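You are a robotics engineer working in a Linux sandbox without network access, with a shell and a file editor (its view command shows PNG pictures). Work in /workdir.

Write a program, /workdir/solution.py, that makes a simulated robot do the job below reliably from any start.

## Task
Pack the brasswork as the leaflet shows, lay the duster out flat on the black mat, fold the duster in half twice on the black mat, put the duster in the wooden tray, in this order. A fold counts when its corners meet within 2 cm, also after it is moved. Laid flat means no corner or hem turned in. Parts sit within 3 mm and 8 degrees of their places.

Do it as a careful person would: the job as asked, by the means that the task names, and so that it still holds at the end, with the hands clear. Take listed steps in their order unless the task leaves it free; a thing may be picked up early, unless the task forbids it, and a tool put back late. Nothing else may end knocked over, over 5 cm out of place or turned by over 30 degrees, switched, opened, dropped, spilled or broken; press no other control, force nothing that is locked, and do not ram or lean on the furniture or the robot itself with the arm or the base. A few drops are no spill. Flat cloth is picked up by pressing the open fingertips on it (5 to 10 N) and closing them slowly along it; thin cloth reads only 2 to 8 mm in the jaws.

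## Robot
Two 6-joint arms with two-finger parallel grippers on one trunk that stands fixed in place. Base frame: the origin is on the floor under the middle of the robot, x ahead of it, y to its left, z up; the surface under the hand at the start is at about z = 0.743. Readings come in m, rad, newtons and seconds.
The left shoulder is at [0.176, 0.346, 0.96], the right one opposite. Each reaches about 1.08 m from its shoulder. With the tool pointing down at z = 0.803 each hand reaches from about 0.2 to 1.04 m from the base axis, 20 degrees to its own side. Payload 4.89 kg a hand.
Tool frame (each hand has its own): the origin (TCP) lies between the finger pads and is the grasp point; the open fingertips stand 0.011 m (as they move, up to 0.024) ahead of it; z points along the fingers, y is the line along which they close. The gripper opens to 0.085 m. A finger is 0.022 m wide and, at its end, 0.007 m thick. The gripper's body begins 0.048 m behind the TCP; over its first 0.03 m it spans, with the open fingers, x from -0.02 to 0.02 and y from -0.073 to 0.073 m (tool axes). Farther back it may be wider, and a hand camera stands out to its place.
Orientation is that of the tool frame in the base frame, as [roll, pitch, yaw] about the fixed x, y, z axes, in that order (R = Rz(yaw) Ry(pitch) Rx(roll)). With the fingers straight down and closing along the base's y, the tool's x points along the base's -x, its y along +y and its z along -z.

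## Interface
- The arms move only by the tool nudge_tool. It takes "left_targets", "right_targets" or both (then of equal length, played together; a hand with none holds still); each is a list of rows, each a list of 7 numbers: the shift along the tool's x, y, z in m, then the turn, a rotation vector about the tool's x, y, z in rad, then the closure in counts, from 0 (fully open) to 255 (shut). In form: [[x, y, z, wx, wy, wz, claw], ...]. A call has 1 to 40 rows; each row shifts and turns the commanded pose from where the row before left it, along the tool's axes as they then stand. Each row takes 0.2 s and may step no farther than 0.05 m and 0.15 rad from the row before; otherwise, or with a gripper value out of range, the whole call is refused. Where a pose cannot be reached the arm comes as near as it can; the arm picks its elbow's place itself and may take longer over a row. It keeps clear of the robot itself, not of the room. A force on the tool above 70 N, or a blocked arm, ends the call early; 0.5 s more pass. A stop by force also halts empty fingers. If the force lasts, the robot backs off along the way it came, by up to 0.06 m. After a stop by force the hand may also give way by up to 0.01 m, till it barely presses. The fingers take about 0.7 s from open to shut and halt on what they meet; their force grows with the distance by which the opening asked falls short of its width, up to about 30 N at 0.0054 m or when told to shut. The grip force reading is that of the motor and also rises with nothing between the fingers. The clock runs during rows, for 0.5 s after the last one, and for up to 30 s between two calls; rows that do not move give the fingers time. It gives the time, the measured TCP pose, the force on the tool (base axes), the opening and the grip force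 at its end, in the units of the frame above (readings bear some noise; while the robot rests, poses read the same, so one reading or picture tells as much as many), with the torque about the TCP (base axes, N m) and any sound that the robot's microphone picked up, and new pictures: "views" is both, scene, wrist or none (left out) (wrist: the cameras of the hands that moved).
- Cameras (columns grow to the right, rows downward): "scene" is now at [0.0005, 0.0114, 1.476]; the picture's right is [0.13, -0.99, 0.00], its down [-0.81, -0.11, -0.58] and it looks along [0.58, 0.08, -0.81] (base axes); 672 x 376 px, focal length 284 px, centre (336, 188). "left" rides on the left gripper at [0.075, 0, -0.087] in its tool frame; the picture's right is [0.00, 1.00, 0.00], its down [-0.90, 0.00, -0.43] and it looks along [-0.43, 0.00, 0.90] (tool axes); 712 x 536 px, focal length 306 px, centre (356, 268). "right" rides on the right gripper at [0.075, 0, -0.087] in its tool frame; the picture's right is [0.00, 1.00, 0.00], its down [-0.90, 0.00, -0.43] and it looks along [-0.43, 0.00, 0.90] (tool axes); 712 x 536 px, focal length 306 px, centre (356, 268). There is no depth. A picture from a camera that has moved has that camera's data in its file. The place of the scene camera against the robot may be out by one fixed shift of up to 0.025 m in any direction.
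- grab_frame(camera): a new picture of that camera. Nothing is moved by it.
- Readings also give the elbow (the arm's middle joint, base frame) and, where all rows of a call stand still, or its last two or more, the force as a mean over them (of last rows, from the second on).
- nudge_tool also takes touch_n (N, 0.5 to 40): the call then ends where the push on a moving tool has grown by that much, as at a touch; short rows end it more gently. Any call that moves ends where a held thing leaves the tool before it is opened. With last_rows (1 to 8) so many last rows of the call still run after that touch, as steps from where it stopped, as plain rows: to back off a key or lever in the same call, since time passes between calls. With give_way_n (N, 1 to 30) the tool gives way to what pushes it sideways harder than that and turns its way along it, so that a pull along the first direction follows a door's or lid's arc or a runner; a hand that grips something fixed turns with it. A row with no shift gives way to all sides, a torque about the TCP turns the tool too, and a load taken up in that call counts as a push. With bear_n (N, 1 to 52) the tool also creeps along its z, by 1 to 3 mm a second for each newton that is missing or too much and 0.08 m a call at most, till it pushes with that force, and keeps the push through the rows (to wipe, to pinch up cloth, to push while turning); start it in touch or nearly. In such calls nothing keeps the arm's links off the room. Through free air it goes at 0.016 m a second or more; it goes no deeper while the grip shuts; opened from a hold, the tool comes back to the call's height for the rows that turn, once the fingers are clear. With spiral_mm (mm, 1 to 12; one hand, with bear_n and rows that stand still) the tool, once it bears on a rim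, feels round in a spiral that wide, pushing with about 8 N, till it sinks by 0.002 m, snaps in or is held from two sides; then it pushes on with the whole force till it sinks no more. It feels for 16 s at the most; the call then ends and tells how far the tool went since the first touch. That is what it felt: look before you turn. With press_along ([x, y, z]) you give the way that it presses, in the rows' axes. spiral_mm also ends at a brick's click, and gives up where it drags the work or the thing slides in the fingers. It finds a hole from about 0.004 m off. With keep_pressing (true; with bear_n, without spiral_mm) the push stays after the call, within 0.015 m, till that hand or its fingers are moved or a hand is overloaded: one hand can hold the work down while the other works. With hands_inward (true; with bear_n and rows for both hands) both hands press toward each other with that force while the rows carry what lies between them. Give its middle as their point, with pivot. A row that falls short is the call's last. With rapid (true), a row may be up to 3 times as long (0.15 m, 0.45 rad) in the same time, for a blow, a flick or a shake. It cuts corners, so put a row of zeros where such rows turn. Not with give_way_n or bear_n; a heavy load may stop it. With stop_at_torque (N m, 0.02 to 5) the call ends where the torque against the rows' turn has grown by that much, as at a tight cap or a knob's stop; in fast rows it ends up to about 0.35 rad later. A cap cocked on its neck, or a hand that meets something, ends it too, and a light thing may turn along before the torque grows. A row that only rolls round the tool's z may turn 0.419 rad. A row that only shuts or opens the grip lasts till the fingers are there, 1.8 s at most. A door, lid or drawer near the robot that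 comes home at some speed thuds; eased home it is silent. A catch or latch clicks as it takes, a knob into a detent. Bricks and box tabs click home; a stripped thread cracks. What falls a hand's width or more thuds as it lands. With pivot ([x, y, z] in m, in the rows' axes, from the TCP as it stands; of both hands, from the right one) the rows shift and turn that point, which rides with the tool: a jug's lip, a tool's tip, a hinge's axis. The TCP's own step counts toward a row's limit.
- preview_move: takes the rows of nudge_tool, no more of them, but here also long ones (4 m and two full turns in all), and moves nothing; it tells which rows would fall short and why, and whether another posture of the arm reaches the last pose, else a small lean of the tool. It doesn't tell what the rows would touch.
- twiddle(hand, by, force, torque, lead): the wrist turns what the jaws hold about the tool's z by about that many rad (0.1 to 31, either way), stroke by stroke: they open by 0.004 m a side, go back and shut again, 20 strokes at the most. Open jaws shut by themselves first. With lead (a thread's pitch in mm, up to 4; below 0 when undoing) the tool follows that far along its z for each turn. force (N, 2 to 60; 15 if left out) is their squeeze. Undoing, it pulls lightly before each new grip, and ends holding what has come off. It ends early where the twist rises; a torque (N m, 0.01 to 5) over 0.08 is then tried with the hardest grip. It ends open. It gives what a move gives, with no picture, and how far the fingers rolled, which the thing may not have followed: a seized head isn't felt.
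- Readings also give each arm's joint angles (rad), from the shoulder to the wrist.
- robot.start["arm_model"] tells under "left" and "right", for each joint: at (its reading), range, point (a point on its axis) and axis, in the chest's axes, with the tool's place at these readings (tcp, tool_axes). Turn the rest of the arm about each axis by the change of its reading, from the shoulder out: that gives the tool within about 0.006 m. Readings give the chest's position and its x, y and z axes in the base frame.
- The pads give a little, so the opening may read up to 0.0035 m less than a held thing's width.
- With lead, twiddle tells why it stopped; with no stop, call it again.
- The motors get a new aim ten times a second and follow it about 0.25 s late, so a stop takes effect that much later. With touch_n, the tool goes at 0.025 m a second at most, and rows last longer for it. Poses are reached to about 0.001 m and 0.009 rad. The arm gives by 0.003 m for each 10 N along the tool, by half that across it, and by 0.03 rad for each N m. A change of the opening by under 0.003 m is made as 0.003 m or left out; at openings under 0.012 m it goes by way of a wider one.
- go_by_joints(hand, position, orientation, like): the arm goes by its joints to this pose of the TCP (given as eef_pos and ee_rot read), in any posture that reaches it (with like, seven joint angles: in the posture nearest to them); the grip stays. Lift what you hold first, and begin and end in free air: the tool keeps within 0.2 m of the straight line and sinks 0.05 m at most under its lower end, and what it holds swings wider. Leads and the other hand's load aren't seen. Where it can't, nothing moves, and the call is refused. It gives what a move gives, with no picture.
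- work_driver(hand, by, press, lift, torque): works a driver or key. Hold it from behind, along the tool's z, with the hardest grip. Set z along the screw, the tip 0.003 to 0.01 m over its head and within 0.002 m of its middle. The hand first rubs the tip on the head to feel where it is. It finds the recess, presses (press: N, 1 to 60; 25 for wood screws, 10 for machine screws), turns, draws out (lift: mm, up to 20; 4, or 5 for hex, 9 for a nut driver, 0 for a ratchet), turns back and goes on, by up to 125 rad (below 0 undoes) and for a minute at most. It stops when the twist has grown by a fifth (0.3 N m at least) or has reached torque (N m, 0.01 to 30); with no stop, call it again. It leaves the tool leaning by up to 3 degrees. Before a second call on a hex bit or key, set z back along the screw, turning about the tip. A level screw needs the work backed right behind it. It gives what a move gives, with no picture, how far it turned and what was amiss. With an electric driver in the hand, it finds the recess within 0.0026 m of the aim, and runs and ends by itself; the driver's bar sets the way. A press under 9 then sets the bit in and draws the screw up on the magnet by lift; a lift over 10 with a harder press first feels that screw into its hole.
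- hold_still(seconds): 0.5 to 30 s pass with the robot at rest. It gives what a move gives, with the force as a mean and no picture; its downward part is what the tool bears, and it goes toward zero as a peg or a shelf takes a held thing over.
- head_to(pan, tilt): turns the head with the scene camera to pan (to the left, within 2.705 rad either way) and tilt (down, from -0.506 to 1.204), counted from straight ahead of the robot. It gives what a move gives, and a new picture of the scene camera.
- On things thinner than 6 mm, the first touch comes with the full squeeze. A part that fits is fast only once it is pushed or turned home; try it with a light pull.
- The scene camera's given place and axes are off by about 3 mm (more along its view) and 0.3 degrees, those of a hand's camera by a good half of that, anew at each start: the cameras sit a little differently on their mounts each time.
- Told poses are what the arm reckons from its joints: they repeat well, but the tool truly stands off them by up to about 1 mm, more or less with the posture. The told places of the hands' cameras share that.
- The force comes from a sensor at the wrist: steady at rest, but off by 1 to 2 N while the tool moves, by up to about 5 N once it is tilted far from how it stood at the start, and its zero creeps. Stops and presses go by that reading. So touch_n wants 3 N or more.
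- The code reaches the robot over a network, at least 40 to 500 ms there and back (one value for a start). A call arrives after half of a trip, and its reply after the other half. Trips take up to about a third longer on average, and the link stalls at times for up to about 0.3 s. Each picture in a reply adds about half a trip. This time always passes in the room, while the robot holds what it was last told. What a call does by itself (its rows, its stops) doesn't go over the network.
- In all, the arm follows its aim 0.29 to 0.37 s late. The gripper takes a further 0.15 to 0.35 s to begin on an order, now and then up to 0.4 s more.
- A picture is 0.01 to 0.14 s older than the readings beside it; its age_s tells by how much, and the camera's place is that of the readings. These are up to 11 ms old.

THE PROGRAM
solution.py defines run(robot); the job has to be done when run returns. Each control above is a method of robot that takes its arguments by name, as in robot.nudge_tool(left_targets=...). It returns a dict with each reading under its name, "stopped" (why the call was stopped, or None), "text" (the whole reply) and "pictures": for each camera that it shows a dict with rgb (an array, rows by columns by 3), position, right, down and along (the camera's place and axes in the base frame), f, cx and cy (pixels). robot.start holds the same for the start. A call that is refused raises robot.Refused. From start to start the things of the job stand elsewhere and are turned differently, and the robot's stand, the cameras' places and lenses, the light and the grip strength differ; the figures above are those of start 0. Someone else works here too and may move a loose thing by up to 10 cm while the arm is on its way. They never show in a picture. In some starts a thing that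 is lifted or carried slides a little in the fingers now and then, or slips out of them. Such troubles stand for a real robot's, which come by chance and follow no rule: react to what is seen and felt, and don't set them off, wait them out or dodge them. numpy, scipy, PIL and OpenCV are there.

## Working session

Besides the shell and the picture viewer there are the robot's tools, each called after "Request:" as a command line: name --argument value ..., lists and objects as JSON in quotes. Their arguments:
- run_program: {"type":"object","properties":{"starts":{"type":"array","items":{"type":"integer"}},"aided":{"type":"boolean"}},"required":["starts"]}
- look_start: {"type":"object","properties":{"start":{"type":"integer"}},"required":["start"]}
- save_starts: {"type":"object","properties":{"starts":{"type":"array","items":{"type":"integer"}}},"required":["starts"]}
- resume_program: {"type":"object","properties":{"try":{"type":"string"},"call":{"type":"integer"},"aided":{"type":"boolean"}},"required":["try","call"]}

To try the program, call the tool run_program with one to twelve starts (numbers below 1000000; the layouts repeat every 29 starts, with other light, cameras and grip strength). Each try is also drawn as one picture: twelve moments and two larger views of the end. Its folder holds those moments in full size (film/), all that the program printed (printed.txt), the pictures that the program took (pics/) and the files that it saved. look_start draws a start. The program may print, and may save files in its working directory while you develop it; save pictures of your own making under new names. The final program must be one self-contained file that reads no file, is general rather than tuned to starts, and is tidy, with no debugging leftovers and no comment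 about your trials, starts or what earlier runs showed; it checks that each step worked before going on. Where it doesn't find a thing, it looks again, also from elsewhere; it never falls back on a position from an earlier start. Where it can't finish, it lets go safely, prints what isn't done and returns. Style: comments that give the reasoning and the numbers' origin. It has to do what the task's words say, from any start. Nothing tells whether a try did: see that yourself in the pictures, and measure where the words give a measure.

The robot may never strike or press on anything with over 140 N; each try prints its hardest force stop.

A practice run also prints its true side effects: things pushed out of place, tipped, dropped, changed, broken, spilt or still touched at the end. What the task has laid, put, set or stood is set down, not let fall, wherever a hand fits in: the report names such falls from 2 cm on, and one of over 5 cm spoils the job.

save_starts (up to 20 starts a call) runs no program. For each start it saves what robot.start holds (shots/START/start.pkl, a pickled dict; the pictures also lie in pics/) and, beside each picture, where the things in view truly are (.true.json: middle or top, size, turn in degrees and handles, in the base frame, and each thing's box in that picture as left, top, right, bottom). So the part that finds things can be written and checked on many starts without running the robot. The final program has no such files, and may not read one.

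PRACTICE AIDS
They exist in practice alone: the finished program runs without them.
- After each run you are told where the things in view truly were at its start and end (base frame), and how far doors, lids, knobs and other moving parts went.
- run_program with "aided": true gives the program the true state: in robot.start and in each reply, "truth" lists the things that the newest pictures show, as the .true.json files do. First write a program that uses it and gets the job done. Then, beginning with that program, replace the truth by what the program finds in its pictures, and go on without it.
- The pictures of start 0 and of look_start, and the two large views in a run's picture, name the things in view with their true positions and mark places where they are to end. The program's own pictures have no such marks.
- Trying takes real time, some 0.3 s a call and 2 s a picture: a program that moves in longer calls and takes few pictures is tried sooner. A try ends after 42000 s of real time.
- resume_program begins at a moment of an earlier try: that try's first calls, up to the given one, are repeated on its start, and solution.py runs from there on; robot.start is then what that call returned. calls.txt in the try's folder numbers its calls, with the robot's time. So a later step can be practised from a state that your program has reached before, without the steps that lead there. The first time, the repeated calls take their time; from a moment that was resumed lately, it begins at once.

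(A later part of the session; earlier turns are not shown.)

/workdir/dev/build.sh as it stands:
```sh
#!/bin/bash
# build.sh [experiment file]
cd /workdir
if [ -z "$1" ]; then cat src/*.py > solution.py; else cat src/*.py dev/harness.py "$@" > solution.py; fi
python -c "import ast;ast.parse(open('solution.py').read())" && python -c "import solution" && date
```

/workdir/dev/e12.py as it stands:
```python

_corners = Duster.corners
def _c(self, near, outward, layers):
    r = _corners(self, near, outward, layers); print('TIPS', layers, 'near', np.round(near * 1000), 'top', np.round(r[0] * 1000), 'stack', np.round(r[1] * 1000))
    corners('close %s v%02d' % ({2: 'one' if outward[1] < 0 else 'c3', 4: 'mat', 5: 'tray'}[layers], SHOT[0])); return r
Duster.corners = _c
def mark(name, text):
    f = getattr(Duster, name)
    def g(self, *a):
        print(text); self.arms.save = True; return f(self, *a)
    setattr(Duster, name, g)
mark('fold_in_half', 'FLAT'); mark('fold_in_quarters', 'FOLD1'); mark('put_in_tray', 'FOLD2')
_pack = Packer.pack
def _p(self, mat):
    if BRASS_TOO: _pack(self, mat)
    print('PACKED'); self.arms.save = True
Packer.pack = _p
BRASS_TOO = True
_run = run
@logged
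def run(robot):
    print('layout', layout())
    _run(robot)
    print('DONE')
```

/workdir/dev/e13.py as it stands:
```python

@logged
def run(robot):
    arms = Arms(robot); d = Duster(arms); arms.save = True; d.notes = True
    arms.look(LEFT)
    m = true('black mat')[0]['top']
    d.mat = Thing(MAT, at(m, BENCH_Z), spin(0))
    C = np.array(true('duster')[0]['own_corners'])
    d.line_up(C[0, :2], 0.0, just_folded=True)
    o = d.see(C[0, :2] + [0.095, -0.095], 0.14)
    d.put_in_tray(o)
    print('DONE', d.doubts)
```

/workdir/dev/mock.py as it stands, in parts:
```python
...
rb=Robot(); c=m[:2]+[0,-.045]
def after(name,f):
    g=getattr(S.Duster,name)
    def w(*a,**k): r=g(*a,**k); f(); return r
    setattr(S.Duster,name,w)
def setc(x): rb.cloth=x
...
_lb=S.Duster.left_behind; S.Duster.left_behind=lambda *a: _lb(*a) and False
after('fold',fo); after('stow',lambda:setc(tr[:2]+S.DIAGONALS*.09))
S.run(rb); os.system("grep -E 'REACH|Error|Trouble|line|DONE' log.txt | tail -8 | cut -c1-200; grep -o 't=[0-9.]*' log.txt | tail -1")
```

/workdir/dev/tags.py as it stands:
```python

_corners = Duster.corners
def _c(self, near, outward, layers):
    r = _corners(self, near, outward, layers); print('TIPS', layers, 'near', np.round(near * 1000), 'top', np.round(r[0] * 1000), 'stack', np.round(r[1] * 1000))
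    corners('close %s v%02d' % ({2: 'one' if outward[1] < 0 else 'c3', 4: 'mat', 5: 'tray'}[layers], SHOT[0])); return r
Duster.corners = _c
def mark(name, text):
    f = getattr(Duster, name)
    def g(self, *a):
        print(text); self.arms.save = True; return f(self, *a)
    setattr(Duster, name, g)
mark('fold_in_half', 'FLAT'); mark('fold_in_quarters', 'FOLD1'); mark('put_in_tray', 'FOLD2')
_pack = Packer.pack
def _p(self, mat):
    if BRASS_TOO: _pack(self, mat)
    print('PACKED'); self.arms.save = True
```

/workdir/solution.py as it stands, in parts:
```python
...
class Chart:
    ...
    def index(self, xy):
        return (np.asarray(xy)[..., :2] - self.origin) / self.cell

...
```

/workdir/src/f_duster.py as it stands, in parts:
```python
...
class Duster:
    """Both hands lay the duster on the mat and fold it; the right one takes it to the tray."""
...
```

```bash
cd /workdir; python - <<'E'
s=open('dev/mock.py').read()
s=s.replace("after('fold',fo); after('stow',lambda:setc(tr[:2]+S.DIAGONALS*.09))","""after('fold',fo)
def dr(self,o,_d=S.Duster.draw_over_rim):
    r=_d(self,o); setc(r+S.DIAGONALS*.09); return r
S.Duster.draw_over_rim=dr
def sl(self,t,*a,_s=S.Duster.slide,**k):
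    r=_s(self,t,*a,**k)
    if a and a[0]==5: setc(rb.cloth+t['right'][-1]-t['right'][0])
    return r
S.Duster.slide=sl""")
open('dev/mock.py','w').write(s)
E
head -11 dev/e12.py > dev/tags.py; tail -3 dev/tags.py; python dev/mock.py 19; sed -n '/FOLD2/,$p' /tmp/mock/log.txt | grep -v preview | cut -c1-190
```

```text
    def g(self, *a):
        print(text); self.arms.save = True; return f(self, *a)
    setattr(Duster, name, g)
DONE
t=446.4
FOLD2
  #266 nudge_tool  L[12] [0.5847 0.4501 1.    ] F[0.1, -0.1, 0.0] gap 0.0850 R[12] [ 0.5461 -0.3699  1.0016] F[-0.1, 0.0, -0.1] gap 0.0850 t=387.4
  #267 grab_frame {'camera': 'right'}
LOCATE wooden tray [ 0.5613 -0.414   0.74  ] yaw 0.001 m 0.88 (err mm [1.3 2.  0. ] tilt 0 yaw -93.0) 
  #269 nudge_tool  L[5] [0.5847 0.4501 1.    ] F[0.1, -0.1, 0.0] gap 0.0850 t=389.2
  #270 nudge_tool  R[13] [0.5396 0.0364 0.764 ] F[-0.1, 0.0, -0.1] gap 0.0740 t=392.6
  #271 nudge_tool {'bear_n': 14, 'press_along': [0.0, -0.08385204214661193, 0.9964782160327653]} R[7] [0.5396 0.0364 0.764 ] F[-0.1, 0.0, -0.1] gap 0.0740 t=394.8
  #272 nudge_tool {'bear_n': 14, 'press_along': [0.0, -0.08385204214661193, 0.9964782160327653]} R[7] [0.5396 0.0527 0.764 ] F[-0.1, 0.0, -0.1] gap 0.0370 t=397.0
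  #273 nudge_tool {'bear_n': 14, 'press_along': [0.0, -0.15393098720789905, 0.9880816014769234]} R[7] [0.5396 0.0685 0.764 ] F[-0.1, 0.0, -0.1] gap 0.0030 t=399.2
  #274 nudge_tool  R[2] [0.5396 0.0685 0.764 ] F[-0.1, 0.0, -0.1] gap 0.0030 t=400.4
TAKE True 
  #275 nudge_tool  R[6] [0.5395 0.0145 0.8375] F[-0.1, 0.0, -0.1] gap 0.0030 t=402.4
  #276 nudge_tool  R[19] [ 0.5612 -0.3     0.8075] F[-0.1, 0.0, -0.1] gap 0.0030 t=407.0
  #277 nudge_tool  R[2] [ 0.5612 -0.3     0.8075] F[-0.1, 0.0, -0.1] gap 0.0350 t=408.2
  #278 nudge_tool  R[2] [ 0.5612 -0.3     0.84  ] F[-0.1, 0.0, -0.1] gap 0.0350 t=409.4
DRAW_OVER_RIM [ 0.5612 -0.27  ] 
  #280 nudge_tool  L[7] [0.5847 0.4501 1.    ] F[0.1, -0.1, 0.0] gap 0.0850 R[7] [ 0.5416 -0.27    0.9514] F[-0.1, 0.0, -0.1] gap 0.0850 t=411.6
  #281 grab_frame {'camera': 'right'}
SEE v18 [470,-179] [470,-361] [652,-361] [652,-179] area 0.228 yaw 0.00
DUSTER  [471,-180,744] [471,-360,744] [651,-360,744] [651,-180,744] top 0.744 open 1.0
  #283 nudge_tool  L[19] [ 0.4774 -0.1856  0.808 ] F[0.1, -0.1, 0.0] gap 0.0850 R[19] [ 0.5847 -0.3899  1.    ] F[-0.1, 0.0, -0.1] gap 0.0850 t=416.2
  #284 grab_frame {'camera': 'left'}
TIPS 4 near [ 470. -179.] top [ 469. -178.] stack [ 470. -178.]
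DUSTER close mat v19 [471,-180,744] [471,-360,744] [651,-360,744] [651,-180,744] top 0.744 open 1.0
SLIDE {'r': ([0.561, -0.324], [0.561, -0.454])} (5,) {'force': 7, 'step': 0.015}
  #286 nudge_tool  L[20] [0.5847 0.4501 1.    ] F[0.1, -0.1, 0.0] gap 0.0850 t=421.0
  #288 nudge_tool  R[6] [ 0.5606 -0.324   0.7863] F[-0.1, 0.0, -0.1] gap 0.0120 t=423.0
  #289 nudge_tool  R[5] [ 0.5606 -0.324   0.7783] F[-0.1, 0.0, -0.1] gap 0.0120 t=424.8
  #290 nudge_tool {'bear_n': 7, 'press_along': [0.43496553411122996, -5.065392549852277e-16, 0.9004471023526769]} R[3] [ 0.5606 -0.324   0.7783] F[-0.1, 0.0, -0.1] gap 0.0120 t=426.2
  #291 nudge_tool {'bear_n': 7, 'press_along': [0.43496553411122996, -5.065392549852277e-16, 0.9004471023526769]} R[9] [ 0.5605 -0.454   0.7783] F[-0.1, 0.0, -0.1] gap 0.0120 t=428.8
  #292 nudge_tool  R[3] [ 0.5605 -0.454   0.84  ] F[-0.1, 0.0, -0.1] gap 0.0120 t=430.2
SLID True {'r': [-0.43, 0.03, 0.9]}
  #294 nudge_tool  L[7] [0.5847 0.4501 1.    ] F[0.1, -0.1, 0.0] gap 0.0850 R[7] [ 0.5417 -0.414   0.9514] F[-0.1, 0.0, -0.1] gap 0.0850 t=432.4
  #295 grab_frame {'camera': 'right'}
SEE v20 [470,-309] [470,-492] [653,-491] [653,-309] area 0.228 yaw 0.00
DUSTER  [471,-310,744] [471,-490,744] [651,-490,744] [651,-310,744] top 0.744 open 1.0
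  #297 nudge_tool  L[10] [0.5847 0.4501 1.    ] F[0.1, -0.1, 0.0] gap 0.0850 R[10] [ 0.4776 -0.3162  0.808 ] F[-0.1, 0.0, -0.1] gap 0.0850 t=435.2
  #298 grab_frame {'camera': 'right'}
TIPS 5 near [ 470. -309.] top [ 468. -307.] stack [ 469. -307.]
DUSTER close tray v21 [471,-310,744] [471,-490,744] [651,-490,744] [651,-310,744] top 0.744 open 1.0
  #300 nudge_tool  R[12] [ 0.5847 -0.3899  1.    ] F[-0.1, 0.0, -0.1] gap 0.0850 t=438.4
  #301 nudge_tool  L[5] [0.6698 0.445  0.9   ] F[0.1, -0.1, 0.0] gap 0.0850 t=440.2
  #302 grab_frame {'camera': 'left'}
INSPECT None ({0, 1, 2, 3, 4, 5}, '[0.6698 0.445  0.74  ] yaw -0.001 m 0.00 (err mm [-0.2  0.   0. ] tilt 0 yaw -90.0)', 'l[530,607,773]/0/13.0 v[466,405,769]/0/52.0 c[557,536,758]/0/-103.0 
  #303 nudge_tool  L[2] [0.6698 0.445  0.9   ] F[0.1, -0.1, 0.0] gap 0.0850 t=441.4
  #305 nudge_tool  L[6] [0.6698 0.445  0.95  ] F[0.1, -0.1, 0.0] gap 0.0850 t=443.4
  #306 nudge_tool  R[2] [ 0.5847 -0.3899  1.    ] F[-0.1, 0.0, -0.1] gap 0.0850 t=444.6
  #308 nudge_tool  R[5] [ 0.5847 -0.3899  1.    ] F[-0.1, 0.0, -0.1] gap 0.0850 t=446.4
All is done.
DONE
```

```bash
cd /workdir; head -12 dev/e12.py | tail -1; sed -n 1,12p dev/e12.py > dev/tags.py; dev/build.sh dev/cl.py dev/tags.py dev/e13.py
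```

```text
mark('fold_in_half', 'FLAT'); mark('fold_in_quarters', 'FOLD1'); mark('put_in_tray', 'FOLD2')
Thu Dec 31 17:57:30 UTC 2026
```

Request:
resume_program --try "028_start222" --call 107 --aided true

```text
start 222: the program ran to its end; ended at 495 s after 147 calls; force stops 3, the hardest at 117 N; side effects: none; picture: runs/032_start222/film.png
truly, at the start (base frame, m): engine lamp middle [0.57, 0.479, 0.773], turned 173.0 degrees; safety valve middle [0.466, 0.405, 0.769], turned 52.0 degrees; engine lamp middle [0.53, 0.607, 0.773], turned 13.0 degrees; grease cup middle [0.419, 0.478, 0.758], turned 29.0 degrees; whistle middle [0.56, 0.428, 0.777], turned -68.0 degrees; grease cup middle [0.557, 0.536, 0.758], turned -103.0 degrees; duster middle [0.9, -0.372, 0.741], its own corners [[0.676, -0.209, 0.744], [0.74, -0.586, 0.741], [1.114, -0.53, 0.741], [1.05, -0.153, 0.741]], 100% lying open; black mat top [0.635, 0.05, 0.743], turned 90.0 degrees; brass tray top [0.56, -0.416, 0.745], turned -93.0 degrees; carrying block middle [0.67, 0.445, 0.752], turned -90.0 degrees; leaflet middle [0.938, 0.403, 0.873], turned -75.0 degrees; wooden tray middle [0.56, -0.416, 0.754], turned -93.0 degrees
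truly, at the end (base frame, m): duster middle [0.552, -0.351, 0.754], its own corners [[0.474, -0.249, 0.741], [0.479, -0.263, 0.758], [0.481, -0.244, 0.753], [0.486, -0.259, 0.743]], 23% lying open; brass tray top [0.553, -0.525, 0.745], turned -90.0 degrees; wooden tray middle [0.553, -0.525, 0.754], turned -90.0 degrees; leaflet middle [0.938, 0.403, 0.873], turned -75.0 degrees
CRASH the duster hangs over the tray's rim
```

```bash
cd /workdir; ls runs | tail -3; grep -v preview runs/032_start222/log.txt | sed -E "s/'press_along': \[[^]]*\]//" | cut -c1-230
```

```text
031_start242
031_start243
032_start222
  #1 grab_frame {'camera': 'left'}
  #3 nudge_tool  L[18] [0.449  0.1913 0.8079] F[0.2, 0.2, 0.8] gap 0.0848 R[18] [ 0.5867 -0.3888  1.0022] F[-0.1, -0.2, 0.5] gap 0.0454 t=237.2
  #4 grab_frame {'camera': 'left'}
TIPS 4 near [442. 199.] top [440. 170.] stack [443. 198.]
DUSTER close mat v02 [442,199,744] [445,182,762] [443,196,756] [451,198,746] top 0.78 open 0.26 MISS 03:9 12:15 01:25 23:13 max 25
SLIDE {'l': ([0.465, 0.145], [0.465, 0.161])} (4,) {'force': 4, 'step': 0.005}
  #6 nudge_tool  R[5] [ 0.5856 -0.3895  0.9999] F[0.5, -1.1, 0.1] gap 0.0454 t=240.7
  #8 nudge_tool  L[5] [0.4648 0.146  0.7845] F[0.2, -0.7, 1.3] gap 0.0115 t=243.3
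  #9 nudge_tool  L[4] [0.4639 0.1462 0.7765] F[0.7, -0.5, 1.3] gap 0.0115 t=245.2
  #10 nudge_tool {'bear_n': 4, } L[3] [0.464  0.1463 0.7749] F[1.0, -0.6, 1.7] gap 0.0115 t=246.8
  #11 nudge_tool {'bear_n': 4, } L[4] [0.4643 0.1611 0.7739] F[0.1, -2.9, 4.2] gap 0.0122 t=248.7
  #12 nudge_tool  L[3] [0.4649 0.1616 0.8398] F[0.3, -0.6, 0.8] gap 0.0115 t=250.4
SLID True {'l': [-0.33, 0.29, 0.9]}
  #14 nudge_tool  L[7] [0.4492 0.1919 0.8084] F[0.1, 0.3, 0.5] gap 0.0851 R[7] [ 0.585  -0.3901  1.0004] F[-0.5, -0.2, 0.2] gap 0.0454 t=254.5
  #15 grab_frame {'camera': 'left'}
TIPS 4 near [442. 199.] top [440. 180.] stack [442. 197.]
DUSTER close mat v03 [442,199,744] [448,192,763] [443,200,755] [451,198,746] top 0.783 open 0.26 MISS 03:9 12:12 01:21 23:12 max 21
SLIDE {'l': ([0.465, 0.155], [0.471, 0.173])} (4,) {'force': 4, 'step': 0.005}
  #17 nudge_tool  R[5] [ 0.5851 -0.39    0.9994] F[-0.1, -0.1, 0.3] gap 0.0454 t=257.8
  #19 nudge_tool  L[7] [0.4648 0.1557 0.7841] F[0.4, -0.4, 1.3] gap 0.0115 t=260.8
  #20 nudge_tool  L[4] [0.465  0.1567 0.7765] F[-0.3, -0.8, 1.8] gap 0.0115 t=262.7
  #21 nudge_tool {'bear_n': 4, } L[3] [0.4648 0.1567 0.7756] F[0.3, -0.4, 1.4] gap 0.0115 t=264.3
  #22 nudge_tool {'bear_n': 4, } L[4] [0.4707 0.1725 0.7742] F[-0.5, -2.4, 2.8] gap 0.0115 t=266.2
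  #23 nudge_tool  L[3] [0.4703 0.1728 0.8398] F[0.5, -0.4, 0.2] gap 0.0115 t=267.9
SLID True {'l': [-0.18, 0.39, 0.9]}
  #25 nudge_tool  L[9] [0.4498 0.1918 0.8078] F[0.0, 0.6, 0.8] gap 0.0851 R[9] [ 0.5851 -0.3904  1.0002] F[-0.4, -0.3, 0.5] gap 0.0454 t=272.4
  #26 grab_frame {'camera': 'left'}
TIPS 4 near [442. 199.] top [452. 192.] stack [442. 197.]
DUSTER close mat v04 [442,199,744] [454,204,762] [448,209,757] [453,202,746] top 0.785 open 0.26 MISS 03:12 12:9 01:22 23:14 max 22
SLIDE {'l': ([0.477, 0.167], [0.471, 0.174])} (4,) {'force': 4, 'step': 0.005}
  #28 nudge_tool  R[5] [ 0.5851 -0.3902  1.0002] F[0.2, -0.9, 0.6] gap 0.0454 t=275.9
  #30 nudge_tool  L[9] [0.4761 0.1671 0.7848] F[-0.2, -0.3, 1.9] gap 0.0125 t=279.4
  #31 nudge_tool  L[5] [0.4765 0.1671 0.7768] F[0.0, -0.3, 1.5] gap 0.0125 t=281.4
  #32 nudge_tool {'bear_n': 4, } L[3] [0.4766 0.1672 0.7751] F[0.0, -0.5, 2.3] gap 0.0125 t=283.1
  #33 nudge_tool {'bear_n': 4, } L[2] [0.4702 0.1747 0.7745] F[1.2, -1.4, 1.9] gap 0.0125 t=284.6
  #34 nudge_tool  L[3] [0.4698 0.1746 0.8399] F[0.4, -0.2, 0.8] gap 0.0125 t=286.4
SLID True {'l': [-0.42, 0.11, 0.9]}
  #36 nudge_tool  L[11] [0.4489 0.1917 0.808 ] F[0.2, 0.7, 0.8] gap 0.0851 R[11] [ 0.5843 -0.3901  1.    ] F[0.0, -0.4, 0.8] gap 0.0454 t=291.2
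  #37 grab_frame {'camera': 'left'}
TIPS 4 near [442. 199.] top [440. 186.] stack [442. 197.]
DUSTER close mat v05 [442,199,744] [451,204,762] [446,210,758] [453,202,746] top 0.786 open 0.26 MISS 03:12 12:9 01:21 23:16 max 21
SLIDE {'l': ([0.465, 0.161], [0.471, 0.174])} (4,) {'force': 4, 'step': 0.005}
  #39 nudge_tool  R[5] [ 0.5854 -0.3899  1.    ] F[-0.3, -0.8, 0.8] gap 0.0454 t=294.7
  #41 nudge_tool  L[7] [0.4651 0.1617 0.7839] F[-0.4, -0.2, 1.3] gap 0.0122 t=297.7
  #42 nudge_tool  L[4] [0.4651 0.1626 0.7774] F[0.7, -1.0, 1.5] gap 0.0122 t=299.6
  #43 nudge_tool {'bear_n': 4, } L[3] [0.4651 0.1624 0.7755] F[0.0, -0.5, 1.5] gap 0.0122 t=301.3
  #44 nudge_tool {'bear_n': 4, } L[3] [0.4701 0.1751 0.7743] F[-0.3, -2.3, 2.5] gap 0.0122 t=303.0
  #45 nudge_tool  L[3] [0.4694 0.1752 0.8397] F[0.4, -0.6, 0.6] gap 0.0122 t=304.7
SLID True {'l': [-0.19, 0.39, 0.9]}
  #47 nudge_tool  L[9] [0.4495 0.1919 0.808 ] F[0.7, 0.1, 0.8] gap 0.0851 R[9] [ 0.5846 -0.3899  0.9997] F[-0.2, -0.3, 0.4] gap 0.0454 t=309.1
  #48 grab_frame {'camera': 'left'}
TIPS 4 near [442. 199.] top [455. 200.] stack [441. 198.]
DUSTER close mat v06 [442,199,744] [455,210,762] [449,214,758] [455,203,746] top 0.787 open 0.26 MISS 03:14 12:8 01:25 23:17 max 25
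  #50 nudge_tool  L[12] [0.5172 0.1039 0.9517] F[0.1, 0.6, 0.2] gap 0.0851 R[12] [ 0.5851 -0.3902  1.0002] F[-0.9, -0.2, -0.9] gap 0.0454 t=313.9
  #51 grab_frame {'camera': 'left'}
SEE v07 [453,218] [441,22] [640,18] [641,186] area 0.252 yaw -0.07
DUSTER  [442,199,744] [455,210,762] [449,214,758] [455,203,746] top 0.787 open 0.26 MISS 03:14 12:8 01:25 23:17 max 25
FOLD2
  #53 nudge_tool  L[12] [0.5849 0.4499 1.0008] F[-0.1, 0.5, 1.1] gap 0.0851 R[12] [ 0.5465 -0.3699  1.0014] F[0.1, -0.9, -0.1] gap 0.0851 t=319.4
  #54 grab_frame {'camera': 'right'}
  #56 nudge_tool  L[6] [0.5854 0.4499 0.9995] F[0.8, 0.8, 0.3] gap 0.0851 R[6] [ 0.5191 -0.4177  1.0017] F[0.4, -0.5, -0.3] gap 0.0851 t=323.3
  #57 grab_frame {'camera': 'right'}
LOCATE wooden tray [ 0.5569 -0.4167  0.74  ] yaw -0.044 m 0.97 (err mm [-3.1 -0.7  0. ] tilt 0 yaw -93.0) 
  #59 nudge_tool  L[5] [0.5853 0.45   1.0005] F[0.3, 0.4, 0.0] gap 0.0851 t=327.0
  #60 nudge_tool  R[14] [0.5401 0.0467 0.7659] F[-0.4, -0.3, 0.3] gap 0.0742 t=330.9
  #61 nudge_tool {'bear_n': 14, } R[7] [0.5417 0.0432 0.7594] F[-4.1, -4.8, 13.2] gap 0.0771 t=333.3
  #62 nudge_tool {'bear_n': 14, } R[3] [0.5416 0.0443 0.7598] F[-3.2, -4.2, 13.0] gap 0.0768 t=335.0
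  #63 nudge_tool {'bear_n': 14, } R[3] [0.5415 0.0453 0.7595] F[-3.4, -4.2, 14.3] gap 0.0768 t=336.7
  #64 nudge_tool {'bear_n': 14, } R[3] [0.5415 0.0453 0.7592] F[-2.0, -3.8, 13.2] gap 0.0765 t=338.4
  #65 nudge_tool {'bear_n': 14, } R[3] [0.5418 0.0451 0.7589] F[-2.0, -4.3, 15.6] gap 0.0768 t=340.1
  #66 nudge_tool {'bear_n': 14, } R[7] [0.5416 0.0591 0.7677] F[-2.0, -13.3, 16.5] gap 0.0368 t=342.6
  #67 nudge_tool {'bear_n': 14, } R[7] [0.5422 0.078  0.7694] F[-3.1, -9.4, 11.8] gap 0.0115 t=345.1
  #68 nudge_tool  R[2] [0.5422 0.078  0.7694] F[-3.2, -9.1, 11.2] gap 0.0115 t=346.5
TAKE True 
  #69 nudge_tool  R[5] [0.5402 0.0245 0.8319] F[-0.5, -0.2, -0.3] gap 0.0115 t=348.6
  #70 grab_frame {'camera': 'right'}
DUSTER note r stage v10 [448,170,744] [452,136,759] [450,152,757] [459,151,746] top 0.84 open 0.21 MISS 03:22 12:16 01:37 23:14 max 37
  #71 nudge_tool  R[19] [ 0.5615 -0.2994  0.8073] F[0.2, 0.2, 0.8] gap 0.0115 t=354.3
  #72 grab_frame {'camera': 'right'}
DUSTER note r stage v11 [475,-135,744] [477,-173,760] [476,-155,757] [485,-156,746] top 0.816 open 0.23 MISS 03:23 12:18 01:41 23:14 max 41
  #73 nudge_tool  R[2] [ 0.5615 -0.2993  0.8075] F[0.1, 0.2, 0.7] gap 0.0352 t=357.2
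  #74 nudge_tool  R[2] [ 0.5615 -0.2992  0.8393] F[-0.4, -0.2, 0.4] gap 0.0352 t=358.7
DRAW_OVER_RIM [ 0.5634 -0.2701] 
  #76 nudge_tool  L[7] [0.5845 0.45   1.0004] F[1.0, 1.0, 0.3] gap 0.0851 R[7] [ 0.5439 -0.2705  0.9517] F[-0.4, -1.0, 0.3] gap 0.0851 t=362.3
  #77 grab_frame {'camera': 'right'}
SEE v12 [472,-134] [455,-317] [671,-339] [662,-171] area 0.246 yaw -0.09
DUSTER  [475,-135,744] [477,-172,761] [476,-154,756] [485,-156,746] top 0.801 open 0.24 MISS 03:23 12:19 01:41 23:14 max 41
  #79 nudge_tool  L[19] [ 0.4765 -0.1414  0.8067] F[0.2, 0.0, 0.2] gap 0.0851 R[19] [ 0.5849 -0.3915  0.9998] F[-0.6, -0.4, 0.1] gap 0.0851 t=368.6
  #80 grab_frame {'camera': 'left'}
TIPS 4 near [ 472. -134.] top [ 477. -187.] stack [ 474. -136.]
DUSTER close mat v13 [475,-135,744] [477,-172,761] [476,-154,756] [485,-156,746] top 0.801 open 0.24 MISS 03:23 12:19 01:41 23:14 max 41
SLIDE {'r': ([0.5, -0.213], [0.498, -0.185])} (4,) {'force': 4, 'step': 0.005}
  #82 nudge_tool  L[19] [0.588  0.451  0.9989] F[0.6, 0.7, 0.4] gap 0.0851 t=374.9
  #84 nudge_tool  R[11] [ 0.499  -0.2133  0.7843] F[0.1, -2.2, -0.1] gap 0.0115 t=378.7
  #85 nudge_tool  R[4] [ 0.4992 -0.2137  0.7766] F[-0.1, -2.5, -0.1] gap 0.0115 t=380.6
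  #86 nudge_tool {'bear_n': 4, } R[3] [ 0.4992 -0.2137  0.7735] F[-0.1, -2.3, 2.2] gap 0.0115 t=382.3
  #87 nudge_tool {'bear_n': 4, } R[6] [ 0.4979 -0.185   0.7731] F[0.1, -4.1, 3.8] gap 0.0115 t=384.6
  #88 nudge_tool  R[3] [ 0.4984 -0.1846  0.839 ] F[-0.7, -2.2, -0.7] gap 0.0115 t=386.3
SLID True {'r': [-0.34, 0.27, 0.9]}
  #90 nudge_tool  L[19] [ 0.4774 -0.1419  0.809 ] F[0.5, 0.7, 0.8] gap 0.0851 R[19] [ 0.5864 -0.3895  0.9993] F[-0.1, -1.0, 0.3] gap 0.0115 t=391.7
  #91 grab_frame {'camera': 'left'}
TIPS 4 near [ 472. -134.] top [ 472. -155.] stack [ 474. -136.]
DUSTER close mat v14 [475,-135,744] [479,-146,762] [481,-129,756] [487,-147,746] top 0.799 open 0.25 MISS 03:17 12:18 01:21 23:21 max 21
SLIDE {'r': ([0.495, -0.182], [0.5, -0.166])} (4,) {'force': 4, 'step': 0.005}
  #93 nudge_tool  L[19] [0.5841 0.451  0.9982] F[0.5, 0.1, 0.4] gap 0.0851 t=397.8
  #95 nudge_tool  R[13] [ 0.4946 -0.1825  0.7841] F[-0.1, -1.5, 0.1] gap 0.0115 t=401.9
  #96 nudge_tool  R[4] [ 0.4945 -0.1812  0.7765] F[0.2, -2.6, 0.3] gap 0.0115 t=403.8
  #97 nudge_tool {'bear_n': 4, } R[3] [ 0.4946 -0.1812  0.7743] F[-0.5, -3.0, 3.1] gap 0.0115 t=405.5
  #98 nudge_tool {'bear_n': 4, } R[4] [ 0.4989 -0.1658  0.7744] F[-0.2, -3.7, 4.0] gap 0.0115 t=407.4
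  #99 nudge_tool  R[3] [ 0.499  -0.166   0.8383] F[-0.2, -1.7, -0.2] gap 0.0115 t=409.1
SLID True {'r': [-0.23, 0.37, 0.9]}
  #101 nudge_tool  L[19] [ 0.4798 -0.143   0.8107] F[0.5, 0.1, 1.0] gap 0.0851 R[19] [ 0.5861 -0.3898  1.0003] F[-0.8, -1.0, 0.0] gap 0.0115 t=414.5
  #102 grab_frame {'camera': 'left'}
TIPS 4 near [ 472. -134.] top [ 480. -144.] stack [ 490. -121.]
DUSTER close mat v15 [475,-135,744] [486,-133,762] [488,-116,754] [490,-141,746] top 0.802 open 0.24 MISS 03:16 12:19 01:21 23:26 max 26
SLIDE {'r': ([0.561, -0.32], [0.555, -0.457])} (5,) {'force': 7, 'step': 0.015}
  #104 nudge_tool  L[19] [0.5812 0.4512 0.9992] F[0.5, 0.5, 0.2] gap 0.0851 t=420.7
  #106 nudge_tool  R[6] [ 0.5607 -0.3203  0.7862] F[-0.1, -2.8, 0.3] gap 0.0115 t=423.6
  #107 nudge_tool  R[4] [ 0.5606 -0.3202  0.7782] F[-0.3, -2.3, -0.7] gap 0.0115 t=425.5
  #108 nudge_tool {'bear_n': 7, } R[3] [ 0.5603 -0.3197  0.7717] F[-0.7, -3.3, 4.7] gap 0.0112 t=427.2
  #109 nudge_tool {'bear_n': 7, } R[10] [ 0.5546 -0.4551  0.7718] F[-2.4, 3.5, 8.0] gap 0.0122 t=430.4
  #110 nudge_tool  R[3] [ 0.5541 -0.4565  0.8373] F[-0.1, -2.2, -1.2] gap 0.0115 t=432.0
SLID True {'r': [-0.43, 0.03, 0.9]}
  #112 nudge_tool  L[7] [0.5853 0.45   1.0003] F[-0.3, 0.4, 0.2] gap 0.0851 R[7] [ 0.5371 -0.4162  0.952 ] F[-0.4, -1.4, 0.0] gap 0.0851 t=435.7
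  #113 grab_frame {'camera': 'right'}
SEE v16 [479,-224] [442,-405] [648,-432] [658,-264] area 0.243 yaw -0.15
DUSTER  [473,-236,741] [479,-250,758] [481,-231,754] [486,-245,743] top 0.791 open 0.24 MISS 03:16 12:20 01:23 23:18 max 23
SLIDE {'r': ([0.557, -0.371], [0.557, -0.457])} (5,) {'force': 7, 'step': 0.015}
  #115 nudge_tool  L[5] [0.5853 0.4496 0.9994] F[0.3, 1.2, 0.5] gap 0.0851 t=439.2
  #117 nudge_tool  R[6] [ 0.5555 -0.3714  0.7856] F[0.0, -1.8, -0.1] gap 0.0115 t=442.0
  #118 nudge_tool  R[4] [ 0.5564 -0.3708  0.7785] F[0.0, -1.9, -0.3] gap 0.0115 t=443.9
  #119 nudge_tool {'bear_n': 7, } R[3] [ 0.5568 -0.3712  0.7723] F[-0.2, -0.7, 2.6] gap 0.0115 t=445.6
  #120 nudge_tool {'bear_n': 7, } R[6] [ 0.5541 -0.3864  0.7753] F[-0.7, 1.5, 2.5] gap 0.0112 t=447.8 STOP: stopped in row 5 (right hand): the force on the tool passed its limit at 100 N (the readings are from after th
  #121 nudge_tool  R[3] [ 0.554  -0.3855  0.8399] F[-0.8, -2.3, -0.9] gap 0.0131 t=450.1
SLID True {'r': [-0.42, 0.05, 0.9]}
  #123 nudge_tool  L[8] [0.585  0.451  0.9995] F[0.5, 0.4, 0.5] gap 0.0851 R[8] [ 0.5375 -0.4163  0.9514] F[0.7, -0.4, -0.3] gap 0.0851 t=454.0
  #124 grab_frame {'camera': 'right'}
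SEE v17 [477,-230] [440,-393] [663,-421] [656,-270] area 0.227 yaw -0.14
DUSTER  [472,-242,741] [477,-255,758] [480,-237,753] [485,-251,743] top 0.806 open 0.23 MISS 03:16 12:19 01:22 23:18 max 22
SLIDE {'r': ([0.558, -0.368], [0.556, -0.457])} (5,) {'force': 7, 'step': 0.015}
  #126 nudge_tool  L[5] [0.5851 0.4499 1.0003] F[0.4, 0.5, 0.3] gap 0.0851 t=457.5
  #128 nudge_tool  R[6] [ 0.5572 -0.3687  0.7864] F[-0.7, -2.1, -0.3] gap 0.0125 t=460.3
  #129 nudge_tool  R[5] [ 0.5571 -0.3687  0.7786] F[-0.3, -2.4, 0.2] gap 0.0125 t=462.5
  #130 nudge_tool {'bear_n': 7, } R[3] [ 0.5568 -0.3687  0.7718] F[0.0, -2.2, 0.0] gap 0.0125 t=464.1
  #131 nudge_tool {'bear_n': 7, } R[6] [ 0.5557 -0.3841  0.7726] F[0.1, 2.5, -0.1] gap 0.0141 t=466.4 STOP: stopped in row 5 (right hand): the force on the tool passed its limit at 114 N (the readings are from after th
  #132 nudge_tool  R[3] [ 0.5556 -0.3834  0.84  ] F[0.0, -2.1, -1.1] gap 0.0109 t=468.1
SLID True {'r': [-0.43, 0.04, 0.9]}
  #134 nudge_tool  L[8] [0.585  0.4511 1.0002] F[0.2, 0.4, 0.9] gap 0.0851 R[8] [ 0.5376 -0.4166  0.9516] F[0.2, -0.9, -0.6] gap 0.0848 t=472.1
  #135 grab_frame {'camera': 'right'}
SEE v18 [478,-238] [441,-387] [657,-436] [657,-279] area 0.224 yaw -0.18
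DUSTER  [474,-249,741] [479,-262,758] [481,-243,753] [486,-258,743] top 0.803 open 0.23 MISS 03:15 12:20 01:22 23:19 max 22
SLIDE {'r': ([0.558, -0.375], [0.556, -0.457])} (5,) {'force': 7, 'step': 0.015}
  #137 nudge_tool  L[5] [0.585  0.45   1.0004] F[0.4, 0.7, 1.2] gap 0.0851 t=475.6
  #139 nudge_tool  R[6] [ 0.5558 -0.3748  0.7861] F[-0.2, -1.4, -0.3] gap 0.0125 t=478.4
  #140 nudge_tool  R[4] [ 0.5574 -0.375   0.7791] F[-0.7, -2.5, -1.0] gap 0.0125 t=480.2
  #141 nudge_tool {'bear_n': 7, } R[3] [ 0.5573 -0.375   0.771 ] F[0.0, -2.5, 1.9] gap 0.0125 t=481.9
  #142 nudge_tool {'bear_n': 7, } R[6] [ 0.5558 -0.3845  0.772 ] F[-0.4, 1.8, 1.0] gap 0.0128 t=484.2 STOP: stopped in row 4 (right hand): the force on the tool passed its limit at 117 N (the readings are from after th
  #143 nudge_tool  R[3] [ 0.5567 -0.3837  0.84  ] F[-0.5, -2.3, -1.2] gap 0.0102 t=485.9
SLID True {'r': [-0.43, 0.05, 0.9]}
  #145 nudge_tool  L[8] [0.5853 0.4502 1.0001] F[0.1, 0.9, 0.6] gap 0.0851 R[8] [ 0.5374 -0.4176  0.9519] F[-0.3, -0.3, -0.3] gap 0.0851 t=490.1
  #146 grab_frame {'camera': 'right'}
SEE v19 [479,-239] [446,-392] [656,-437] [657,-279] area 0.224 yaw -0.17
DUSTER  [474,-249,741] [479,-263,758] [481,-244,753] [486,-259,743] top 0.802 open 0.23 MISS 03:16 12:20 01:23 23:19 max 23
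Traceback (most recent call last):
  File "solution.py", line 1783, in run
    try: main(Spy(robot))
         ~~~~^^^^^^^^^^^^
  File "solution.py", line 1863, in run
    d.put_in_tray(o)
    ~~~~~~~~~~~~~^^^
  File "solution.py", line 1850, in g
    print(text); self.arms.save = True; return f(self, *a)
                                               ~^^^^^^^^^^
  File "solution.py", line 1658, in put_in_tray
    raise Trouble("the duster hangs over the tray's rim")
<run_path>.Trouble: the duster hangs over the tray's rim
```

View /workdir/runs/032_start222/film.png

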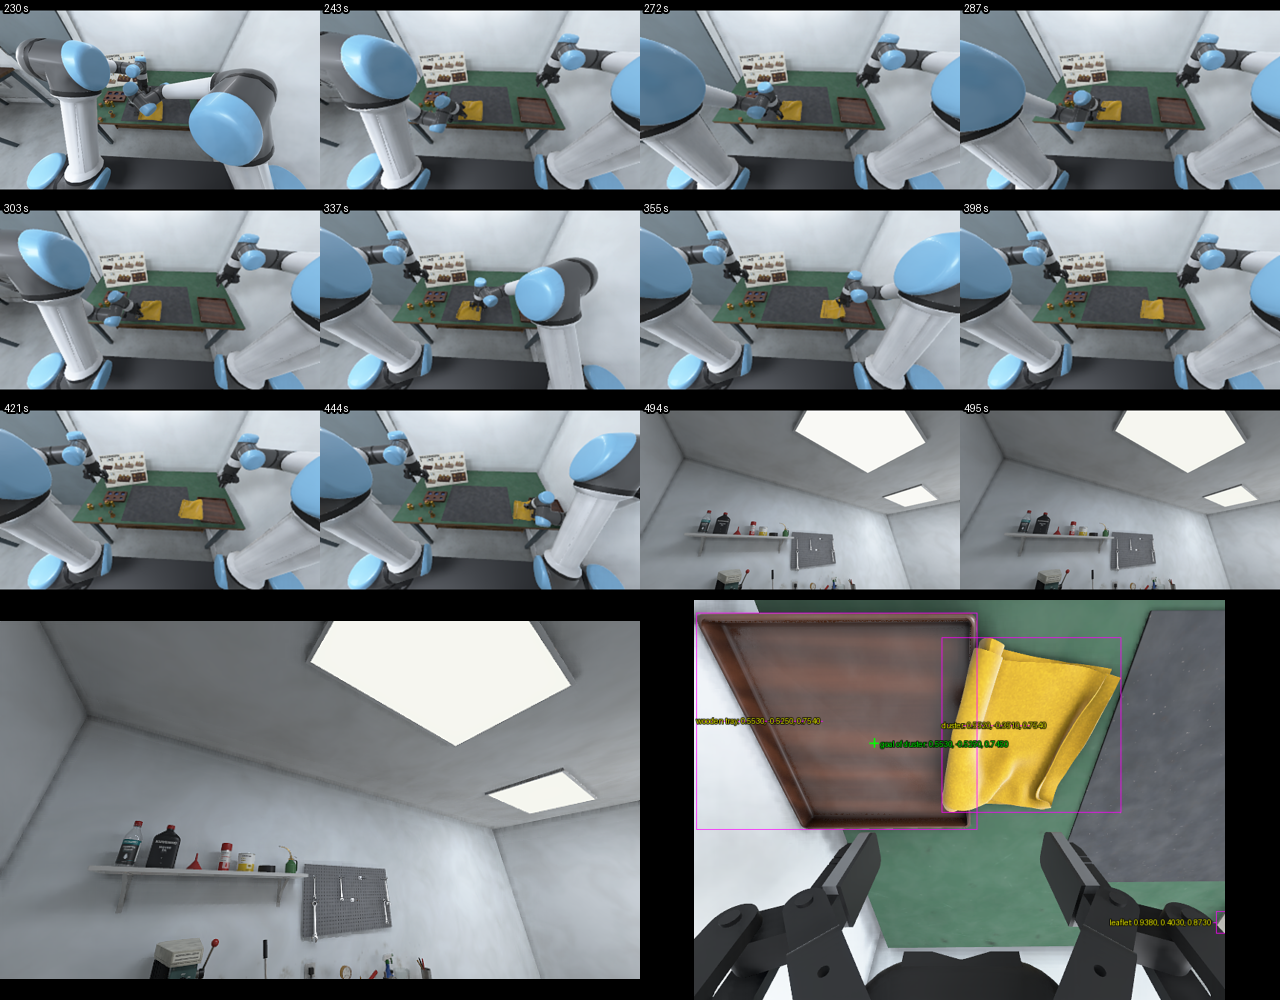

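```bash
cd /workdir; cp /tmp/solution_031.py solution.py; python - <<'E'
import glob,pickle,re,numpy as np
def tr(D,v):
    try: T=pickle.load(open(f'{D}/v{v:02d}.pkl','rb'))['truth']
    except Exception: return None,None
    t=[t for t in T if t['name']=='wooden tray']; d=[t for t in T if t['name']=='duster']
    return (np.round(np.array(t[0]['centre'][:2])*1000).astype(int).tolist()+[t[0]['yaw']] if t else None), (np.round(np.array(d[0]['own_corners'])[:,:2]*1000).astype(int) if d else None)
for D in sorted(glob.glob('runs/02[3-8]_start*')):
    try: L=open(D+'/log.txt').read().split('\n')
    except Exception: continue
    S=[k for k,l in enumerate(L) if l.startswith('STOW')]
    if not S: continue
    last=None;pend=None
    for l in L[S[0]:]:
        m=re.match(r'(SEE|DUSTER).* v(\d+)',l)
        if l.startswith('SLIDE'): pend=l
        if m:
            t,C=tr(D,int(m.group(2)))
            if pend and last and t and last[0] and C is not None:
                tk=eval(pend[6:pend.index('}')+1]); w=[np.round((np.array(b)-a)*1000).astype(int).tolist() for a,b in tk.values()]
                print(D[5:],'way',w,pend[pend.index('}')+1:][:22],'tray moved',np.subtract(t,last[0]).tolist(),'corners moved',(C-last[1]).tolist())
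                pend=None
            if C is not None: last=(t,C)
E
```

```text
023_start70 way [[4, 16]]  (5,) {'force': 4, 'st tray moved [0.0, 0.0, 0.0] corners moved [[6, 9], [7, 17], [6, 9], [4, 9]]
023_start70 way [[2, 8]]  (5,) {'force': 4, 'st tray moved [0.0, 1.0, 0.0] corners moved [[0, 0], [1, 4], [1, 1], [0, 0]]
023_start71 way [[5, 19]]  (5,) {'force': 3, 'st tray moved [0.0, 0.0, 0.0] corners moved [[7, 18], [3, 18], [7, 17], [6, 18]]
023_start71 way [[8, 19]]  (5,) {'force': 3, 'st tray moved [0.0, 0.0, 0.0] corners moved [[7, -3], [-46, -13], [9, 8], [8, 16]]
023_start72 way [[-4, 26]]  (5,) {'force': 6, 'st tray moved [0.0, 0.0, 0.0] corners moved [[1, 9], [-3, 24], [0, 21], [0, 21]]
023_start72 way [[-1, 17]]  (5,) {'force': 6, 'st tray moved [0.0, 0.0, 0.0] corners moved [[1, 0], [0, 14], [0, 4], [0, 4]]
023_start73 way [[4, 11]]  (5,) {'force': 4, 'st tray moved [0.0, 0.0, 0.0] corners moved [[5, 10], [4, 10], [5, 11], [6, 10]]
023_start73 way [[6, 11]]  (5,) {'force': 4, 'st tray moved [0.0, 0.0, 0.0] corners moved [[7, 12], [7, 12], [8, 12], [7, 12]]
023_start74 way [[-2, 13]]  (5,) {'force': 3, 'st tray moved [0.0, 0.0, 0.0] corners moved [[2, 14], [1, 13], [3, 13], [2, 13]]
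023_start74 way [[0, 13]]  (5,) {'force': 3, 'st tray moved [0.0, 0.0, 0.0] corners moved [[1, 10], [0, 12], [0, 1], [1, 11]]
023_start75 way [[-1, 22]]  (5,) {'force': 6, 'st tray moved [0.0, 0.0, 0.0] corners moved [[4, 11], [4, 21], [5, 14], [4, 18]]
023_start75 way [[-1, 16]]  (5,) {'force': 6, 'st tray moved [0.0, 0.0, 0.0] corners moved [[0, -3], [4, 2], [2, 0], [6, 7]]
023_start76 way [[0, 10]]  (5,) {'force': 4, 'st tray moved [0.0, 0.0, 0.0] corners moved [[2, 10], [0, 10], [2, 10], [1, 10]]
023_start76 way [[1, 10]]  (5,) {'force': 4, 'st tray moved [0.0, 0.0, 0.0] corners moved [[1, 0], [-30, -28], [-6, 6], [0, 5]]
023_start77 way [[8, 32]]  (5,) {'force': 3, 'st tray moved [0.0, 0.0, 0.0] corners moved [[7, 0], [8, 32], [7, 14], [7, 17]]
023_start77 way [[7, 9]]  (5,) {'force': 3, 'st tray moved [0.0, 0.0, 0.0] corners moved [[0, 0], [3, 5], [2, -2], [0, 0]]
023_start80 way [[-1, 15]]  (5,) {'force': 3, 'st tray moved [0.0, 0.0, 0.0] corners moved [[4, 14], [2, 14], [4, 13], [3, 13]]
023_start80 way [[1, 15]]  (5,) {'force': 3, 'st tray moved [0.0, 0.0, 0.0] corners moved [[0, 2], [0, 6], [1, 4], [0, 5]]
023_start81 way [[9, 15]]  (5,) {'force': 6, 'st tray moved [0.0, 0.0, 0.0] corners moved [[12, 15], [10, 15], [11, 4], [11, 14]]
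023_start81 way [[10, 9]]  (5,) {'force': 6, 'st tray moved [0.0, 0.0, 0.0] corners moved [[7, 1], [10, 10], [10, 0], [10, 8]]
028_start217 way [[-12, 31]]  (5,) {'step': 0.01} tray moved [0.0, 0.0, 0.0] corners moved [[-12, 25], [-12, 24], [-14, 25], [-12, 25]]
028_start219 way [[-10, 40]]  (5,) {'step': 0.01} tray moved [0.0, 0.0, 0.0] corners moved [[-15, 29], [-18, 33], [-17, 32], [-16, 31]]
028_start224 way [[-15, 27]]  (5,) {'step': 0.01} tray moved [0.0, 0.0, 0.0] corners moved [[-16, 8], [-22, 17], [-20, 16], [-18, 8]]
```

```bash
cd /workdir; python - <<'E'
import pickle,numpy as np,cv2
D='runs/032_start222'
ims=[]
for v in range(7,20):
    p=pickle.load(open(f'{D}/v{v:02d}.pkl','rb')); T=p['truth']
    print(v,[(t['centre'],t['yaw'],t['tilt']) for t in T if t['name']=='wooden tray'])
    if v in (7,11,12,13,15,16):
        im=np.ascontiguousarray(p['pic']['rgb'][::-1,::-1,::-1]); cv2.putText(im,str(v),(10,30),0,1,(0,0,255),2); ims.append(im)
cv2.imwrite('/tmp/m32.png',np.vstack([np.hstack(ims[:3]),np.hstack(ims[3:])]))
E
```

```text
7 [([0.56, -0.416, 0.754], -93.0, 0)]
8 [([0.56, -0.416, 0.754], -93.0, 0)]
9 [([0.56, -0.416, 0.754], -93.0, 0)]
10 []
11 [([0.56, -0.416, 0.754], -93.0, 0)]
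12 [([0.56, -0.416, 0.754], -93.0, 0)]
13 [([0.56, -0.416, 0.754], -93.0, 0)]
14 [([0.56, -0.416, 0.754], -93.0, 0)]
15 [([0.56, -0.416, 0.754], -93.0, 0)]
16 [([0.556, -0.52, 0.754], -93.0, 0)]
17 [([0.553, -0.525, 0.754], -90.0, 0)]
18 [([0.553, -0.525, 0.754], -90.0, 0)]
19 [([0.553, -0.525, 0.754], -90.0, 0)]
```

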